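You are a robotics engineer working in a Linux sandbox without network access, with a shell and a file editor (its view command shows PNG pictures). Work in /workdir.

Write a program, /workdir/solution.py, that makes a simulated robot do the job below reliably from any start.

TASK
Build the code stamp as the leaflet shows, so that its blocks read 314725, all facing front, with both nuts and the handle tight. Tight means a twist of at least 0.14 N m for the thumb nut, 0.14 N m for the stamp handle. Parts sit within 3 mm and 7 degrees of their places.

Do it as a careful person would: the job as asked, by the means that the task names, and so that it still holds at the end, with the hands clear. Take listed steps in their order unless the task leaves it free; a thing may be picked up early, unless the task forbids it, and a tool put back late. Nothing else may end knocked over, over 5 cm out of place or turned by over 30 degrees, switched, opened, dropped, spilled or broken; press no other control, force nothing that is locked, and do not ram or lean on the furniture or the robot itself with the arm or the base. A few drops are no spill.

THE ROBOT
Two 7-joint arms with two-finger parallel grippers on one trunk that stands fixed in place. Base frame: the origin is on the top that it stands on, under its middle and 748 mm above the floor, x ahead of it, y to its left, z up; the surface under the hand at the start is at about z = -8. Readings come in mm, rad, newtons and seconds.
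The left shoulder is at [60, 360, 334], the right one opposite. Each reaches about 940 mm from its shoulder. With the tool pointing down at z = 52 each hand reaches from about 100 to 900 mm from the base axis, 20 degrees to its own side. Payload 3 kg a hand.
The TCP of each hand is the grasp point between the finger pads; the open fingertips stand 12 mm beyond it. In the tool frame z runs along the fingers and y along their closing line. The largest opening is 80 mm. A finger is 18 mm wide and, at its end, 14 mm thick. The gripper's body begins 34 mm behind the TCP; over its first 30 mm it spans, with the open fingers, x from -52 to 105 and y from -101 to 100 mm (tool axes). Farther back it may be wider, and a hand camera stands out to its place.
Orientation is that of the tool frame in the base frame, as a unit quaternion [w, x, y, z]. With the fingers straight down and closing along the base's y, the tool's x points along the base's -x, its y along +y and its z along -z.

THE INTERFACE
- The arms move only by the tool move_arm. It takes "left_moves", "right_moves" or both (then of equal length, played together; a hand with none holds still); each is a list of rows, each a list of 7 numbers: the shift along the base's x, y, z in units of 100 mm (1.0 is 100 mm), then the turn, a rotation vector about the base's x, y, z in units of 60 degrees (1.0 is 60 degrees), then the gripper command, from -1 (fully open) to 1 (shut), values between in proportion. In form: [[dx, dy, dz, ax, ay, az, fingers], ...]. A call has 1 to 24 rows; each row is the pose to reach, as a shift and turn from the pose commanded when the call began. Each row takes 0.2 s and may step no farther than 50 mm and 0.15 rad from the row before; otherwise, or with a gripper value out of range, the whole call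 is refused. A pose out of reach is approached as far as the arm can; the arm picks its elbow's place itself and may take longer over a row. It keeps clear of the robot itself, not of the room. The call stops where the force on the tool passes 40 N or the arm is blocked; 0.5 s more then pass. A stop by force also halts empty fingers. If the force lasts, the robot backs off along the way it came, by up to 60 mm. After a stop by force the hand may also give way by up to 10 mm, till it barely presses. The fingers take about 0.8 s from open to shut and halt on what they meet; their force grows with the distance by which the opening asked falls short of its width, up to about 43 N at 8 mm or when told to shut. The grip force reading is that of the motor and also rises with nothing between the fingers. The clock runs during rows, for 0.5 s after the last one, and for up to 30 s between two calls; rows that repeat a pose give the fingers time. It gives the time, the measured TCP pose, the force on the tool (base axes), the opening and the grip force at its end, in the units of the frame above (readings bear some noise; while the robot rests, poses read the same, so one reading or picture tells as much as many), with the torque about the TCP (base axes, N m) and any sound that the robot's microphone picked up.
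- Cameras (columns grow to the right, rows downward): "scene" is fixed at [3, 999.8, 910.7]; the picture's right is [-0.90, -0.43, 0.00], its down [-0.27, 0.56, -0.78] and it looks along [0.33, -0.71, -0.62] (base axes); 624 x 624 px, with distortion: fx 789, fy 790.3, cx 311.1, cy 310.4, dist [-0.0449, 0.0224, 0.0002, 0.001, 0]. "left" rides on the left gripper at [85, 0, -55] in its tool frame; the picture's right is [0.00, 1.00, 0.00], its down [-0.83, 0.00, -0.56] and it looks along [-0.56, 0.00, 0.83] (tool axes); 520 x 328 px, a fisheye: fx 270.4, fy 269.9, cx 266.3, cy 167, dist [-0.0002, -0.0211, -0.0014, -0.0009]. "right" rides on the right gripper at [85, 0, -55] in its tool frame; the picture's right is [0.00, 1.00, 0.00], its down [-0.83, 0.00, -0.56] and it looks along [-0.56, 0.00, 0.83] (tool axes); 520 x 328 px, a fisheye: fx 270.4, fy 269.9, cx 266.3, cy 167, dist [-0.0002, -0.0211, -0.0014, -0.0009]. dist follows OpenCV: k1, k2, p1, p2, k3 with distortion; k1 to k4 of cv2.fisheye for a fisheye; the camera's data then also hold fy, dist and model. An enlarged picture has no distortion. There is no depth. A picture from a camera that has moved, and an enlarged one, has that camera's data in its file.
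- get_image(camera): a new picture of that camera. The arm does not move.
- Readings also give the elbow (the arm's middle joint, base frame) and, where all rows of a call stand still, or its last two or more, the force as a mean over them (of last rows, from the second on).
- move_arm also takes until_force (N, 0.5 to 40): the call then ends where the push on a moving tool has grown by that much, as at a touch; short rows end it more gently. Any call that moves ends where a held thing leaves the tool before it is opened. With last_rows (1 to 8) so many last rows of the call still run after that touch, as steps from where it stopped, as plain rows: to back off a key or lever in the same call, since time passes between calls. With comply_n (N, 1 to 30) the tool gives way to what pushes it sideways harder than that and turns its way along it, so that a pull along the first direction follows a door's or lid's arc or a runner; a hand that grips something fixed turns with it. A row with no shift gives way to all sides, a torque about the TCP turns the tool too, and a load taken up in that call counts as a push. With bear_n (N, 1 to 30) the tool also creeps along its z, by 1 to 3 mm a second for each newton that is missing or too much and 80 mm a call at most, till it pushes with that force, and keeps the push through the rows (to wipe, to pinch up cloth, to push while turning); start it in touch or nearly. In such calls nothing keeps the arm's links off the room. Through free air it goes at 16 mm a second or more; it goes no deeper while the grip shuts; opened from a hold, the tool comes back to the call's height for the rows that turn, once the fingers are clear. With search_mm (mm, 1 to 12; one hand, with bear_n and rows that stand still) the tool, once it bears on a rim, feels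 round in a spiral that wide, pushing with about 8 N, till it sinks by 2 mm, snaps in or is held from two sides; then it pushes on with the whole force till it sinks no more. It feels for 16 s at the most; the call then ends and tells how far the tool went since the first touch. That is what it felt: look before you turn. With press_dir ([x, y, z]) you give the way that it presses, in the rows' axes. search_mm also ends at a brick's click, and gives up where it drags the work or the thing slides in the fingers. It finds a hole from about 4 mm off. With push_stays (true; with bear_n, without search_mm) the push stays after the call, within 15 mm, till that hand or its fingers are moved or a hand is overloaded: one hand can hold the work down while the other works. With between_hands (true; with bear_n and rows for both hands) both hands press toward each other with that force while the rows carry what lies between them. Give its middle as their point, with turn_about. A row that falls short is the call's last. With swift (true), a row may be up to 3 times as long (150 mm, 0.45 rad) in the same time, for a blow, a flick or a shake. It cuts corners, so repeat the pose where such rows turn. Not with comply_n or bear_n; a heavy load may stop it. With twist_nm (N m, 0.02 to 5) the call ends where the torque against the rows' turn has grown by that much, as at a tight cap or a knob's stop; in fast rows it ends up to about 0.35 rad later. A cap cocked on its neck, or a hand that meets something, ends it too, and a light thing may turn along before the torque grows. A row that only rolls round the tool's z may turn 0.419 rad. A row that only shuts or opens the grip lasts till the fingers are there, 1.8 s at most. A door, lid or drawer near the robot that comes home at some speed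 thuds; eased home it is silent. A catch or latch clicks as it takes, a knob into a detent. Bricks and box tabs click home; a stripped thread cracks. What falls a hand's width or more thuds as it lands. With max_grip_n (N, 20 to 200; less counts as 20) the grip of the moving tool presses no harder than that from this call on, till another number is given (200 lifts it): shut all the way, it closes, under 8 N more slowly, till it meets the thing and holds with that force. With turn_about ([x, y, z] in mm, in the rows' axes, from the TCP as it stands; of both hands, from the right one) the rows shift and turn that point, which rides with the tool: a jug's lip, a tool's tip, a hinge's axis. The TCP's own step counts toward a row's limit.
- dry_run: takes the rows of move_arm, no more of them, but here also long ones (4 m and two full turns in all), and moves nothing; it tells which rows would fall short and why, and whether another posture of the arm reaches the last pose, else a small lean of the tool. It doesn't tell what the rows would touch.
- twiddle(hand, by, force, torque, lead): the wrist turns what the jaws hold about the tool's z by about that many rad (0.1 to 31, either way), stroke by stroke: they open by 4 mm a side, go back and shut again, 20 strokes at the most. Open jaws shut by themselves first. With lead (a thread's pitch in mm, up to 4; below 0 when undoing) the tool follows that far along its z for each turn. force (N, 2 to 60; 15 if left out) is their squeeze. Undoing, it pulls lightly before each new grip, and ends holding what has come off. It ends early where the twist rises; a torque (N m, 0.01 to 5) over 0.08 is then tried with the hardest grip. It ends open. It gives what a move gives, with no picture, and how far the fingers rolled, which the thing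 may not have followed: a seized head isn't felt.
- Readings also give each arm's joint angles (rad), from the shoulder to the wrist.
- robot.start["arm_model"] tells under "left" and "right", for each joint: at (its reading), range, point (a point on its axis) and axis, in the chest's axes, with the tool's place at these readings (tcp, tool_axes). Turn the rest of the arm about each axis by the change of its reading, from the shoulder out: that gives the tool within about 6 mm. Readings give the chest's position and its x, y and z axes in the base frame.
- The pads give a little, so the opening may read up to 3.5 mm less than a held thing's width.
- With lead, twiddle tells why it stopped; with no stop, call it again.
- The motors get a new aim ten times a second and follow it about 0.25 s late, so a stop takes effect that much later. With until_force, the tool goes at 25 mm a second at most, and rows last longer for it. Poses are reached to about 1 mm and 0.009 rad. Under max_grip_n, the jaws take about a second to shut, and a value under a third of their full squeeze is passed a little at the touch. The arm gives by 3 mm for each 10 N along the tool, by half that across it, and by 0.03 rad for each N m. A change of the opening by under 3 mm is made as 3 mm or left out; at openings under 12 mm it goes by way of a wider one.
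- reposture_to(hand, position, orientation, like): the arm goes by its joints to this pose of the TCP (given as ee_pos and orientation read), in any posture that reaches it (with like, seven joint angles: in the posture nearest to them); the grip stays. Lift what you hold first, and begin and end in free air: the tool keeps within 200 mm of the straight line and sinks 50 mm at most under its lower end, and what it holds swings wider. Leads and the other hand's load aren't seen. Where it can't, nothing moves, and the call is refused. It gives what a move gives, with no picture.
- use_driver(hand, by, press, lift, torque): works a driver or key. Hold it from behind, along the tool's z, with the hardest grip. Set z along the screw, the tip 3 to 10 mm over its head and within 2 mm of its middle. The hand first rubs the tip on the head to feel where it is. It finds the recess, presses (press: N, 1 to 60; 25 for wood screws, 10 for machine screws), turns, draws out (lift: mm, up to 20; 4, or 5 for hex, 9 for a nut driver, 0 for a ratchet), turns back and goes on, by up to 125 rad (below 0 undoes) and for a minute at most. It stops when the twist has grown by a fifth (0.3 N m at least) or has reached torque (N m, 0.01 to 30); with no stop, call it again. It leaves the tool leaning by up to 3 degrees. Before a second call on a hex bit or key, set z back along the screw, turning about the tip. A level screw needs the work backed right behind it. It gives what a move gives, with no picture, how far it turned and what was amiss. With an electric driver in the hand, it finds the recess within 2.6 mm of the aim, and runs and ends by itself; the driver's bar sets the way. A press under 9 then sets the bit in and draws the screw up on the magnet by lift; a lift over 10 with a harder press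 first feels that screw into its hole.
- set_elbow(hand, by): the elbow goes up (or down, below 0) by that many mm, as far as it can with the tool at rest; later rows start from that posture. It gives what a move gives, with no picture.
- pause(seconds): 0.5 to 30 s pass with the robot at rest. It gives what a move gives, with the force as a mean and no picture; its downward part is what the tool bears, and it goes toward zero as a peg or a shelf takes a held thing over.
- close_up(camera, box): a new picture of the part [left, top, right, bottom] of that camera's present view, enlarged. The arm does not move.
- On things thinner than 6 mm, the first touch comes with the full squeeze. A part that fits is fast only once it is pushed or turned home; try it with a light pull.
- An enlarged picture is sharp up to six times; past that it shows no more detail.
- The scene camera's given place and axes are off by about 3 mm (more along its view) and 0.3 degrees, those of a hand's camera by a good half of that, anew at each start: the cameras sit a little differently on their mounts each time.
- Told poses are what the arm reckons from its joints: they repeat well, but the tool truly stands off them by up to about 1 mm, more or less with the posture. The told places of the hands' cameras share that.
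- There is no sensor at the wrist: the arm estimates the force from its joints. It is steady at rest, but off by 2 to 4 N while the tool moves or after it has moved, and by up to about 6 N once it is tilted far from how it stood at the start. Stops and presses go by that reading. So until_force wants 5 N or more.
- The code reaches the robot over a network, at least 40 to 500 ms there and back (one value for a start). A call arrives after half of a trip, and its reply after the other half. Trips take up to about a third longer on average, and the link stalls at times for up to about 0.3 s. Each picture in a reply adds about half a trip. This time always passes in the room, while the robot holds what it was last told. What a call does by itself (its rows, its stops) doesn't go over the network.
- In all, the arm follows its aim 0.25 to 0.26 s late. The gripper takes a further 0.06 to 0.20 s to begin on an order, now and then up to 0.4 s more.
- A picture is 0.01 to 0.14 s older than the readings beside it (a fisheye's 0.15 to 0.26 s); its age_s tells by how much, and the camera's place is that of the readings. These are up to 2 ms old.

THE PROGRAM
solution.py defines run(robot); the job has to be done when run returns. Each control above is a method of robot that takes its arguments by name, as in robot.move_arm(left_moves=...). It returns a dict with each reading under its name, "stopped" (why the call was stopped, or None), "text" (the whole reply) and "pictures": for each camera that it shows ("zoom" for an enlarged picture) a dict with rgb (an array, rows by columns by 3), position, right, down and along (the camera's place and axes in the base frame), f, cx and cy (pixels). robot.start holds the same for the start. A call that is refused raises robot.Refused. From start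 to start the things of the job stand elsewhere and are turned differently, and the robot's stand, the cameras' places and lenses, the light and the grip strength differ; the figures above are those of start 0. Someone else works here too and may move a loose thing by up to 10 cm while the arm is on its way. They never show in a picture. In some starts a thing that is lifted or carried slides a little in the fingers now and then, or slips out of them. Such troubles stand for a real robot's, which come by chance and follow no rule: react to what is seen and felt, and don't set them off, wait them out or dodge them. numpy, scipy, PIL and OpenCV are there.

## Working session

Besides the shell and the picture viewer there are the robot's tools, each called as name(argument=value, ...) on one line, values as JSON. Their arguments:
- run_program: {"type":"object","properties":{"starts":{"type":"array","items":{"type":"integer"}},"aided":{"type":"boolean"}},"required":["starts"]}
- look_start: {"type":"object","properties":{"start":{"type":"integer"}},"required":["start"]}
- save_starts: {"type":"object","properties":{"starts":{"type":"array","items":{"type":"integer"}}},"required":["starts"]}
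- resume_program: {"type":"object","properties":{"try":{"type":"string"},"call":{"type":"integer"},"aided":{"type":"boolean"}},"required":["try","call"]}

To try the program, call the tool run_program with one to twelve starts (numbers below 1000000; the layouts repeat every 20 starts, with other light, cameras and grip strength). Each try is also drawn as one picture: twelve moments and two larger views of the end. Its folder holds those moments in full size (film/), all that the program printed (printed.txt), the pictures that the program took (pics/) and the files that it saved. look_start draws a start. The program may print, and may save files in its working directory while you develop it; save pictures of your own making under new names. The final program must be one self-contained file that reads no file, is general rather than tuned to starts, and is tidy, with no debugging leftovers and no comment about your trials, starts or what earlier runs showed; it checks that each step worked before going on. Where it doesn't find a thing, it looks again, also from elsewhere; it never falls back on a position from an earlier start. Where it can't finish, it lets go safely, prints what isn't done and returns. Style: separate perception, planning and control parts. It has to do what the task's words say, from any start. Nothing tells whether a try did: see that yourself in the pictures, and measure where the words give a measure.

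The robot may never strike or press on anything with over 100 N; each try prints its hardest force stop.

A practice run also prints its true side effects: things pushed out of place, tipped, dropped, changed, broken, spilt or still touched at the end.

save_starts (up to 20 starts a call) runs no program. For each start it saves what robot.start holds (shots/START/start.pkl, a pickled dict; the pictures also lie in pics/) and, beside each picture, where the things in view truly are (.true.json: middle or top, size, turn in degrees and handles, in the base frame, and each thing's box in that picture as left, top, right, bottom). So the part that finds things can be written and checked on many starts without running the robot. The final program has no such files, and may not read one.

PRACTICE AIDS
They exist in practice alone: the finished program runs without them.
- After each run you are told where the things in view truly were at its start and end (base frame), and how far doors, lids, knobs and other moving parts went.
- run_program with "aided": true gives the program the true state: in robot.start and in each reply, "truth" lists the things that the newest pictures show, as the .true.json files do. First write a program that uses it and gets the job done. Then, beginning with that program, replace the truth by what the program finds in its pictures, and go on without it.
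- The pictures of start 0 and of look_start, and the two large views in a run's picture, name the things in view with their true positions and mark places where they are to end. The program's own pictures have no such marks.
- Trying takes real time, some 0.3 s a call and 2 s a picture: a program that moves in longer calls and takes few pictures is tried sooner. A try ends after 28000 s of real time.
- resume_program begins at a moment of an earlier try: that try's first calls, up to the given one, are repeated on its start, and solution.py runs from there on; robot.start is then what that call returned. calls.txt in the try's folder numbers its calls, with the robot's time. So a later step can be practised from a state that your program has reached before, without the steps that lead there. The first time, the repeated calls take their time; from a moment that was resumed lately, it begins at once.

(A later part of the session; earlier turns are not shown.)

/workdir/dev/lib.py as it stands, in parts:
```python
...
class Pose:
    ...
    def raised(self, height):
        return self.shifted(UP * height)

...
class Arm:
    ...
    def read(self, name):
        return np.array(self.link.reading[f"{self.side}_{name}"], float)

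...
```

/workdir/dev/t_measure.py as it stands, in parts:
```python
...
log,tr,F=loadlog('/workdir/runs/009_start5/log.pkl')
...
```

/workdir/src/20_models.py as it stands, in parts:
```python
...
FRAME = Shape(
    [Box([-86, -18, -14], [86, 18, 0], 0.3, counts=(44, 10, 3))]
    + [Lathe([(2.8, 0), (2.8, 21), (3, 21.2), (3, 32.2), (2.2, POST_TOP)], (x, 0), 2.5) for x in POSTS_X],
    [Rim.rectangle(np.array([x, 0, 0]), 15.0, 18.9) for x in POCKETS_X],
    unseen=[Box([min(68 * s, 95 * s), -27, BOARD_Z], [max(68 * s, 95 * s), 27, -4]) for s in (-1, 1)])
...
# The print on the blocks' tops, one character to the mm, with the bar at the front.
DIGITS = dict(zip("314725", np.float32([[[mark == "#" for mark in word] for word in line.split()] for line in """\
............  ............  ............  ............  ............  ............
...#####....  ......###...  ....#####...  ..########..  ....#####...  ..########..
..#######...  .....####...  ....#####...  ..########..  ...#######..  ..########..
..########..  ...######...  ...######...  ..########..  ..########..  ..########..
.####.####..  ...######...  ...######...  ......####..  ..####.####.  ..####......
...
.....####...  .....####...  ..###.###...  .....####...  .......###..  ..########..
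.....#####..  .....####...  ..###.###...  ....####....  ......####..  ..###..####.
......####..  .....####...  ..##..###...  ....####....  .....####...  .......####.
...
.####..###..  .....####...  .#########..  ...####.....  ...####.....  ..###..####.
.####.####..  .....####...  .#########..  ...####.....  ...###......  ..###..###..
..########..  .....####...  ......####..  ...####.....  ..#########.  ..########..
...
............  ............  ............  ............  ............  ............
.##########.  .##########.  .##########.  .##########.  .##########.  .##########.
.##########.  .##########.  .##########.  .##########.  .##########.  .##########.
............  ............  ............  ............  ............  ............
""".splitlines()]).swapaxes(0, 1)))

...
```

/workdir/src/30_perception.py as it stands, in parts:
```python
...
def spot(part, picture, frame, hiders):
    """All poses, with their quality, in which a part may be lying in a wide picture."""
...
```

```bash
cd /workdir && cat dev/mech.py dev/data.py dev/t_measure.py dev/resume.py dev/build.py; ls runs shots | head -60
```

```text
import pickle,time
LOG=[]
def keep(p,tag,**k):
    LOG.append(dict(tag=tag,rgb=p.rgb,f=p.f,c=p.centre,cam=(p.camera.R,p.camera.p),tool=(p.tool.R,p.tool.p),gap=p.gap,white=p.white,**k)); return p
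np.set_printoptions(suppress=True)
def show(P): return f"{P.p.round(2)} {Rotation.from_matrix(P.R).as_euler('xyz',degrees=True).round(2)}"
HUES={'3':(42,12,.4),'1':(-1,11,.35),'4':(124,35,.22),'7':(270,25,.22),'2':(18,10,.4),'5':(218,25,.3)}
NAMES=dict(zip('314725','three one four seven two five'.split()))
def run(robot):
    resumable(robot)
    try: main(robot)
    finally: pickle.dump((LOG,[],(np.eye(3),np.zeros(3))),open('log.pkl','wb'))
def main(robot):
    link=Link(robot); L,R=Arm(link,'left'),Arm(link,'right')
    truth={(t['name'],tuple(t['centre'])):t for t in robot.start.get('truth',[])}
    def go(a,T):
        z=max(a.aim.p[2],T.p[2]); a.move(a.aim.at_height(z),*sweep(a,a.aim.at_height(z),T.at_height(z)),T)
    def park(a): a.move(a.aim.at_height(300)); go(a,Pose(tool_axes(0),[380,600 if a is L else -600,380]))
    R.set_opening(80); R.move(R.aim.at_height(200)); go(R,Pose(tool_axes(0),[250,0,300]))
    c=np.array([300,0,25.]); p=R.look(c+np.array([[-130,-230,0],[-130,230,0],[160,0,0]]))
    F=Pose(turn('z',-87.33),[316.2,62.1,23.1])
    for t in link.call('get_image',camera='right')['truth']: truth[(t['name'],tuple(t['centre']))]=t
    for t in link.call('get_image',camera='scene')['truth']: truth[(t['name'],tuple(t['centre']))]=t
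    def calibrate(a,sg,F):
        pics=[]
        for psi in (0,60,120,180):
            go(a,Pose(tool_axes(F.yaw+90+sg*psi),F([0,0,85])))
            pics.append(keep(a.look(np.vstack([F(FRAME.corners),a.pose([[0,55,-12],[0,-55,-12]])])),'cal'))
        F,s,m=fit(FRAME,F,pics,stiffness(3,(.3,.3,1)),6,None,placed,calibrate=True)
        a.white=board_white(pics[0],F)
        a.set_opening(0)
        go(a,Pose(tool_axes(F.yaw+90+sg*90),F([0,60,85]))); a.move(a.aim.at_height(F([0,60,BOARD_Z+12+8])[2]))
        st=a.follow([a.aim.raised(-k*.8) for k in range(1,20)],until_force=7)
        dz=a.pose.p[2]-12-F([0,60,BOARD_Z])[2]+0.3*a.force[2]*0
        print('touch',bool(st),a.force,'dz',round(dz,2))
        a.move(a.aim.raised(80)); a.set_opening(80)
        a.correction=m@Pose(p=(a.mount@m).R.T@[0,0,-dz]); F=F.raised(dz)
        print(a.side,show(F),round(s,2),'mount',(a.mount.R@a.correction.p).round(2))
        return F
    placed=[]
    def do(a,F,t,kind,paint,goal,psi,psi2):
        F=F
        sh=kind.shape; P=Pose(turn('z',t['yaw']),np.array(t['centre'])-sh.middle); pics=[]
        box=lambda P: P(sh.middle)+(P(sh.corners)-P(sh.middle))*(1+12/sh.radius)
        width=kind.sides[0][1]; a.set_opening(width+12)
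        h,d=kind.holds[0]
        for y in (-135,-90):
            go(a,clear_of(F,viewpoint(a,P(sh.middle),F.yaw+90+y,150,28))); pics.append(keep(a.look(box(P)),t['name']))
        P,s,_=fit(sh,P,pics,stiffness(3,(.2,.2,5)),3,paint)
        print(t['name'],show(F.inverse()@P),round(s,2))
        if kind.round: P=Pose(F.R,P.p)
        T=Pose(P.R@tool_axes(90+psi),P([0,0,h+d]))
        go(a,clear_of(F,T))
        st=a.follow(paced([a.aim,T],8),until_force=8)
        held=a.pose.inverse()@P
        a.set_opening(0); link.call('pause',seconds=.5)
        print('  grip',st,a.gap,a.read('finger_force'),a.force, 'held0',show(held))
        q=keep(a.look(box(P)),'held'); H,s,_=fit(sh,a.pose@held,[q],stiffness(2,5),2,paint); print('  low ',show((a.pose@held).inverse()@H),round(s,2))
        load=[held(sh.corners)]
        a.move(a.aim.raised(10),step=3); a.move(clear_of(F,a.aim,load),step=15)
        G=F@goal; T=Pose(F.R@tool_axes(90+psi2),G([0,0,h+d]))
        go(a,clear_of(F,T,load)); a.move(T.raised(kind.entry+6),step=15)
        q=keep(a.look(box(a.pose@held)),'held'); hid=[(F,FRAME),*placed]
        H,s,_=fit(sh,a.pose@held,[q],stiffness(2,5),3,paint); print('  high',show((a.pose@held).inverse()@H),round(s,2),a.gap)
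        H,s,_=max((fit(sh,(a.pose@held).raised(-dz),[q],stiffness((.5,.2,3),(.3,.7,.3),a.pose.R),2,paint) for dz in (0,3,6)),key=lambda r:r[1]); print('  tight',show((a.pose@held).inverse()@H),round(s,2))
        q=keep(a.look(F(FRAME.corners)),'frame')
        F2,s,_=fit(FRAME,F,[q],stiffness((2,2,.2),(.05,.05,.5)),3,None,[(H,sh),*placed]); print('  frame',show(F.inverse()@F2),round(s,2))
        held=a.pose.inverse()@H; G=F2@goal
        if kind.round: T=Pose(T.R,G.p-T.R@held.p)
        else: T=G@held.inverse()
        a.move(T.raised(kind.entry+1.5),step=2); print('  at',(a.pose.p-T.raised(kind.entry+1.5).p).round(2),a.force)
        st=a.follow([T.raised(z) for z in np.linspace(kind.entry+.5,-1.5,19)],until_force=6)
        print('  in',bool(st),(a.pose.p-T.p).round(2),a.force)
        if kind.round:
            keep(a.look(box(a.pose@held)),'held')
            for k in range(4):
                r=link.call('twiddle',hand=a.side,by=25,force=20,torque=0.2,lead=kind.pitch); a.lose_aim()
                print('  tw',r['stopped'],(a.pose.p-T.p).round(2),a.gap,a.force,[l for l in r['text'].split('\n') if not l.startswith(('left_','right_','chest'))][:4])
                keep(a.look(box(G)),'screw')
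                if r['stopped']: break
        a.set_opening(width+10)
        a.move(clear_of(F,a.aim),step=15)
        q=keep(a.look(box(G)),'seated'); S,s,_=fit(sh,G,[q],stiffness(2,3),3,paint,hid); print('  seated',show(G.inverse()@S),round(s,2))
        placed.append((G,sh))
    placed+=[(F@Pose(p=[POCKETS_X[k],0,-1]),BLOCK) for k in range(4)]
    for k,dgt in enumerate(''):
        if k<4: placed.append((F@Pose(p=[POCKETS_X[k],0,-1]),BLOCK)); continue
        t=[t for (n,_),t in truth.items() if n==f'number {NAMES[dgt]} block'][0]
        do(R,F,t,BLOCKS,hue_paint(*HUES[dgt]),Pose(p=[POCKETS_X[k],0,-1]),90,90)
    park(R); F=calibrate(L,-1,F)
    get=lambda name:[t for (n,_),t in truth.items() if n==name]
    do(L,F,get('back plate')[0],PLATES,black_paint,Pose(p=[0,0,PLATE_TOP]),-90,-90)
    for t,x in zip(get('thumb nut'),POSTS_X): do(L,F,t,NUTS,hue_paint(39,12,.4),Pose(p=[x,0,PLATE_TOP+7.5]),-45,-45)
    do(L,F,get('stamp handle')[0],HANDLES,hue_paint(28,17,.3),Pose(p=[0,0,PLATE_TOP]),-45,-45)
    park(L)
import pickle,sys,numpy as np
sys.path.insert(0,'/workdir/dev')
from lib import *
from mont import mont
def topic(l):
    return Picture(dict(rgb=l['rgb'],f=l['f'],cx=l['c'][0],cy=l['c'][1]),Pose(*l['cam']),Pose(*l['tool']),l['gap'],l['white'])
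def loadlog(path):
    log,tr,F=pickle.load(open(path,'rb'))
    return log,tr,Pose(*F)
np.set_printoptions(suppress=True,linewidth=160)
def overlay(p,sh,P,paint,hid=(),gain=2):
    pts,ac,found,clear,_=find_edges(p,sh,P,paint,.5,hid); px=p.project(P(pts)); im=np.uint8(np.clip(p.colour*gain,0,255))
    tol=1.3*max(.25*p.scale_at(P.p),1)
    for a,b,c in zip(px,found,clear):
        cv2.circle(im,tuple(np.int32(a*4)),6,(0,255,0) if c>0 and np.linalg.norm(a-b)<tol else (255,0,255) if c>0 else (255,0,0),-1,cv2.LINE_AA,2)
    return im
def show(P): return f"{P.p.round(2)} {Rotation.from_matrix(P.R).as_euler('xyz',degrees=True).round(2)}"
def fitshape(make,d,groups,spans=(1.5,1,.7,.5,.5,.5),sig=.5):
    "groups: [pose, pictures, paint, prior, hiders]"
    from scipy.spatial import cKDTree
    d=dict(d); keys=list(d)
    for span in spans:
        sh=make(d); sh2=[make({**d,k:d[k]+.01}) for k in keys]; J=[];r=[];W=[];tol=[]; n=6*len(groups)
        for gi,(P,pics,paint,prior,hid) in enumerate(groups):
            for p in pics:
                X,ac,found,clear,_=find_edges(p,sh,P,paint,span,hid)
                res=lambda P,X:((p.project(P(X))-found)*ac).sum(1)
                r0=res(P,X); j=np.zeros((len(X),n+len(keys)))
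                for k in range(6): j[:,6*gi+k]=(res(P.nudged(np.eye(6)[k]*1e-4),X)-r0)/1e-4
                for k,s2 in enumerate(sh2):
                    X2=s2.edges(P.local(p.camera.p))[0]; dist,ix=cKDTree(X2).query(X); j[:,n+k]=np.where(dist<.1,(res(P,X2[ix])-r0)/.01,0)
                J.append(j);r.append(r0);W.append(clear);tol.append(np.full(len(X),max(.5*span*p.scale_at(P.p),1)))
        J=np.vstack(J);r,W,tol=map(np.concatenate,(r,W,tol)); x=np.zeros(J.shape[1]); pr=np.eye(len(x))/sig**2
        for gi,g in enumerate(groups): pr[6*gi:6*gi+6,6*gi:6*gi+6]=g[3]*10
        for _ in range(8):
            w=W/(1+((r+J@x)/tol)**2)**2; x=-np.linalg.solve(J.T@(J*w[:,None])+pr,J.T@(w*r))
        for gi,g in enumerate(groups): g[0]=g[0].nudged(x[6*gi:6*gi+6])
        for k,key in enumerate(keys): d[key]+=x[n+k]
    print({k:round(float(v),2) for k,v in d.items()},'med',np.median(np.abs(r[W>0])).round(2))
    return d
import sys,time; sys.path.insert(0,'/workdir/dev')
from data import *
log,tr,F=loadlog('/workdir/runs/009_start5/log.pkl')
W,S=kit_parts(); N=dict(zip('three one four seven two five'.split(),W))
out=[]
for l in log:
    if l['tag']=='survey':
        p=topic(l); lev=F([0,0,BOARD_Z])[2]-(2.5 if l['side']=='right' else 0); im=np.uint8(np.clip(p.colour*2,0,255))
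        for part in W[:8]+W[9:]+S:
            t=time.time(); r=spot(part,p,lev,[(F,FRAME)])
            if r: print(part.name,[(F.local(P(part.shape.middle)).round().astype(int).tolist(),int(P.tilt),round(q,2)) for P,q in r],round(time.time()-t,2))
        print(); out.append(im)
seen=set()
for i,l in enumerate(log):
    if isinstance(l['tag'],str): continue
    n,t=l['tag']; key=(n,tuple(t['centre']))
    if key in seen: continue
    seen.add(key); pics=[topic(m) for m in log if not isinstance(m['tag'],str) and (m['tag'][0],tuple(m['tag'][1]['centre']))==key]
    part=N[n.split()[1]] if 'block' in n else W[6] if 'plate' in n else W[7] if 'nut' in n else W[9]
    t0=time.time(); P,q=measure(part,pics,np.array(t['centre'])+[4,-3,2],t['foot_top_z'][0],[(F,FRAME)])
    print(n,show(F.inverse()@P),round(q,2),round(time.time()-t0,2),[read_block(p,P) for p in pics] if part.digit else '')
    if not part.digit: out+=[overlay(p,part.shape,P,part.paint) for p in pics]
mont(out,'/tmp/m.png',4,480)
def resumable(robot):
    if robot.start['clock']>0:
        st=dict(robot.start); pics={}
        for c in ('left','right'):
            r=robot.get_image(camera=c); pics[c]=r['pictures'][c]; st.update(r)
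        st['pictures']=pics
        st.setdefault('arm_model',{'left':{'point':[[60,360,0]]},'right':{'point':[[60,-360,0]]}})
        robot.start=st
import glob,sys
s=''.join(open(f).read() for f in sorted(glob.glob('/workdir/src/*.py')))
open('/workdir/dev/lib.py','w').write(s)
for f in sys.argv[1:]: s+='\n\n'+open(f).read()
open('/workdir/solution.py','w').write(s)
compile(s,'solution.py','exec')
print(len(s.splitlines()),'lines')
runs:
002_start4
003_start4
004_start4
005_start10
006_start10
007_start8
008_start8
009_start1
009_start2
009_start5
010_start1
011_start10
012_start10
013_start10
014_start10
015_start15

shots:
0
1
10
11
12
13
14
15
16
17
18
19
2
3
4
5
6
7
8
9
```

View /workdir/start0/pics/000_scene.png

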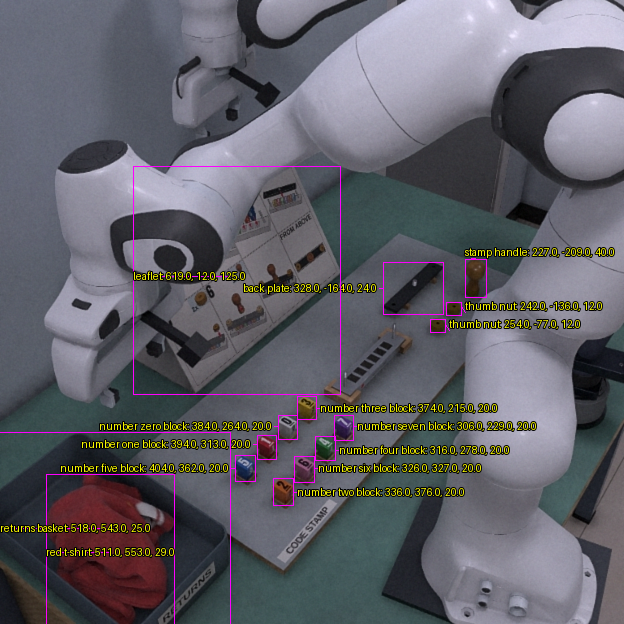

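```bash
cd /workdir && python3 - <<'E'
import re
s=open('src/20_models.py').read()
rows=["............","....####....","...######..."]+["..########.."]*2+["..###..###.."]*9+["..########.."]*2+["...######...","....####....","............"]+[".##########."]*2+["............"]
assert len(rows)==22
a=s.index('for line in """\\\n')+len('for line in """\\\n'); b=s.index('""".splitlines()')
lines=s[a:b].splitlines(); assert len(lines)==22
s=s[:a]+''.join(l+'  '+r+'\n' for l,r in zip(lines,rows))+s[b:]
s=s.replace('zip("314725"','zip("3147250"')
open('src/20_models.py','w').write(s)
t=open('dev/t_measure.py').read()
t=t.replace("spot(part,p,lev,[(F,FRAME)])","spot(part,p,F.raised(-2.5 if l['side']=='right' else 0),[(F,FRAME)])")
open('dev/t_measure.py','w').write(t)
E
python3 dev/build.py && time python3 dev/t_measure.py
```

```text
1141 lines
block 3 [([165, -39, -13], 89, 0.48), ([-151, 19, -5], 0, 0.77)] 0.69
block 4 [([192, 183, -10], 91, 0.26)] 0.4
block 7 [([-150, -51, -5], 1, 0.74)] 0.34
back plate [([221, 55, -3], 0, 0.34)] 0.44
left thumb nut [([159, -42, -14], 1, 0.82), ([-152, 19, -9], 89, 0.51)] 0.18
handle [([183, -32, -7], 86, 0.42), ([58, -15, -5], 83, 0.14), ([-170, 18, -8], 88, 0.36)] 0.52
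block 0 [([-104, 148, -6], 0, np.float32(0.46))] 0.55

block 3 [([-151, 18, -5], 0, 0.77)] 0.35
block 1 [([-251, 19, -5], 2, 0.75)] 0.28
block 4 [([-155, -144, -9], 89, 0.17), ([-188, -139, -9], 86, 0.24), ([-262, -139, -13], 87, 0.21), ([-242, -131, -9], 91, 0.25), ([-188, -131, -9], 91, 0.25), ([-166, -133, -9], 91, 0.31), ([-200, -51, -5], 3, 0.57)] 2.05
block 7 [([-150, -51, -5], 3, 0.6)] 0.36
block 2 [([-300, -52, -5], 2, 0.81)] 0.29
block 5 [([-281, 32, -6], 2, 0.52)] 0.28
back plate [([-366, -137, -2], 0, 0.33), ([-399, 77, -2], 2, 0.5)] 1.13
left thumb nut [([-82, -17, -14], 0, 0.49), ([-88, 14, -9], 89, 0.26), ([-149, 21, -14], 1, 0.63)] 0.24
handle [([-91, -2, -2], 80, 0.22)] 0.38
block 6 [([-251, -52, -5], 2, 0.95)] 0.28
block 0 [([-200, 18, -5], 0, np.float32(0.63))] 0.54

block 3 [([165, -37, -10], 89, 0.47), ([-150, 20, -3], 0, 0.76)] 0.66
block 4 [([181, 187, -8], 93, 0.26)] 0.27
block 7 [([-150, -50, -2], 1, 0.67)] 0.36
back plate [([224, 55, 0], 0, 0.34)] 0.44
left thumb nut [([162, -39, -11], 1, 0.69), ([-83, -20, -6], 87, 0.34), ([-154, 22, -6], 89, 0.51)] 0.26
handle [([160, -40, 17], 1, 0.38), ([60, -13, -1], 81, 0.21), ([-60, -10, -6], 88, 0.25), ([-166, 14, 0], 80, 0.36)] 0.62
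block 0 [([-104, 150, -3], 0, np.float32(0.45))] 0.55

block 3 [([159, -41, -3], 177, 0.48), ([221, -43, -3], 2, 0.43)] 0.58
block 4 [([394, -25, -3], 0, 0.29), ([288, 198, -3], 179, 0.11)] 0.73
block 2 [([310, -28, -3], 2, 0.42)] 0.29
back plate [([230, 50, -1], 0, 0.79)] 0.43
left thumb nut [([220, -39, -13], 6, 0.85), ([160, -40, -11], 2, 0.69)] 0.16
handle [([295, -40, 16], 0, 0.87)] 0.37
block 0 [([211, 22, -3], 0, np.float32(0.5))] 0.55

number one block [-250.68   18.61   -5.08] [  0.1   -0.01 179.58] 0.7 0.87 [('1', False, np.float32(0.9751329)), ('1', False, np.float32(0.9736505))]
number two block [-301.77  -51.5    -6.  ] [-0.1   0.01 -0.51] 0.9 0.41 [('2', True, np.float32(0.9213837))]
number three block [-150.91   18.66   -5.12] [-0.1   0.01  0.19] 0.77 1.01 [('3', True, np.float32(0.9279078)), ('3', True, np.float32(0.9473078))]
number four block [-200.68  -51.43   -4.98] [  0.1   -0.01 179.42] 0.66 0.85 [('4', False, np.float32(0.9348142)), ('4', False, np.float32(0.94156003))]
number five block [-280.69   32.37   -5.14] [  0.1   -0.01 175.  ] 0.8 0.88 [('5', True, np.float32(0.94013274)), ('5', True, np.float32(0.9507572))]
number seven block [-150.86  -51.4    -4.87] [  0.1   -0.01 179.48] 0.76 0.98 [('7', False, np.float32(0.95232993)), ('7', False, np.float32(0.96655405))]
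back plate [229.92  50.13  -1.74] [  0.1   -0.02 179.97] 0.81 1.7 
thumb nut [159.88 -39.87 -11.41] [  0.08   0.06 136.96] 0.66 0.42 
thumb nut [219.7  -39.95 -10.96] [  0.06   0.08 120.02] 0.64 0.34 
stamp handle [294.57 -39.92 -17.93] [ 0.01  0.1  80.91] 0.75 0.63 
real	0m26.259s
user	0m26.268s
sys	0m0.418s
```

```bash
cd /workdir && grep -h "dry_run\|fall short\|would" -r runs/*/printed.txt | cut -c1-260 | sort | uniq -c | sort -rn | head -12; head -12 runs/014_start10/calls.txt | cut -c1-200; ls runs/014_start10; grep -h "touch\|mount" runs/01[0-4]*/printed.txt | cut -c1-200
```

```text
      1 {'stopped': None, 'text': "right hand would fall short: row 2 (row 2: the arm would meet the robot's body; short by 89.0 mm and 0.0 rad; no clear posture reaches the last pose from here; it does with the tool turned by [0.087, 0.524, 0.0] rad about the base ax
      1 right (253, 397, 30) right hand would fall short: row 1, 2 (row 1: the arm would meet the other arm; short by 45.0 mm and 0.017 rad; another posture of the arm reaches the last pose)
      1 right (210, 281, 30) right hand would fall short: row 2 (row 2: the arm would meet the robot's body; short by 89.0 mm and 0.0 rad; no clear posture reaches the last pose from here; it does with the tool turned by [0.087, 0.524, 0.0] rad about the base axes)
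      1 left hand would fall short: row 1 (row 1: joint 4 at its end (1 is at the shoulder); short by 79.0 mm and 0.262 rad; another posture of the arm reaches the last pose)
      1 left hand would fall short: row #, #, # (row #: the arm would meet the other arm; short by # mm and # rad; no clear posture reaches the last pose from here; it does with the tool turned by [#, #, #] rad about the base axes)
      1 left hand would fall short: row #, #, # (row #: the arm would meet the other arm; short by # mm and # rad; no clear posture reaches the last pose from here)
      1 left hand would fall short: row #, # (row #: the arm would meet the other arm; short by # mm and # rad; no clear posture reaches the last pose from here; it does with the tool turned by [#, #, #] rad about the base axes)
      1 left hand would fall short: row #, # (row #: the arm would meet the other arm; short by # mm and # rad; no clear posture reaches the last pose from here)
      1 left hand would fall short: row # (row #: the arm would meet the other arm; short by # mm and # rad; no clear posture reaches the last pose from here; it does with the tool turned by [#, #, #] rad about the base axes)
      1 left hand would fall short: row # (row #: the arm would meet the other arm; short by # mm and # rad; another posture of the arm reaches the last pose)
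      1 left (285, 401, 30) left hand would fall short: row 1, 2 (row 1: the arm would meet the robot's body; short by 45.0 mm and 0.297 rad; another posture of the arm reaches the last pose)
      1 left (253, 397, 30) left hand would fall short: row 1, 2 (row 1: joint 2, 4 at its end (1 is at the shoulder); short by 71.0 mm and 0.436 rad; another posture of the arm reaches the last pose)
1 1.5 s move_arm
2 4.0 s move_arm
3 5.7 s move_arm
4 9.2 s move_arm
5 10.6 s pause
6 10.9 s close_up
7 12.6 s get_image
8 15.6 s move_arm
9 17.0 s pause
10 17.4 s close_up
11 20.5 s move_arm
12 21.8 s pause
calls.txt
film
film.png
log.pkl
pics
printed.txt
solution.py
touch stopped in row 15 (right hand): the force on the tool changed by as much as was asked; the commanded pose now lies on the row's line, as far along as the tool got [-0.3 -1.2  0.1] dz 0.07
right [316.22  62.06  23.12] [-2.000e-02 -7.000e-02 -8.733e+01] 0.74 mount [-1.55 -0.21 -0.4 ]
touch True [-1.  -2.4  0.6] dz 0.39
right [316.25  62.27  23.12] [ -0.02  -0.08 -87.44] 0.5 mount [-1.72 -0.71 -0.58]
touch True [-0.8 -1.7  1.1] dz 0.25
left [315.92  62.43  23.37] [  0.03   0.05 -87.3 ] 0.71 mount [ 0.36 -2.1  -0.28]
```

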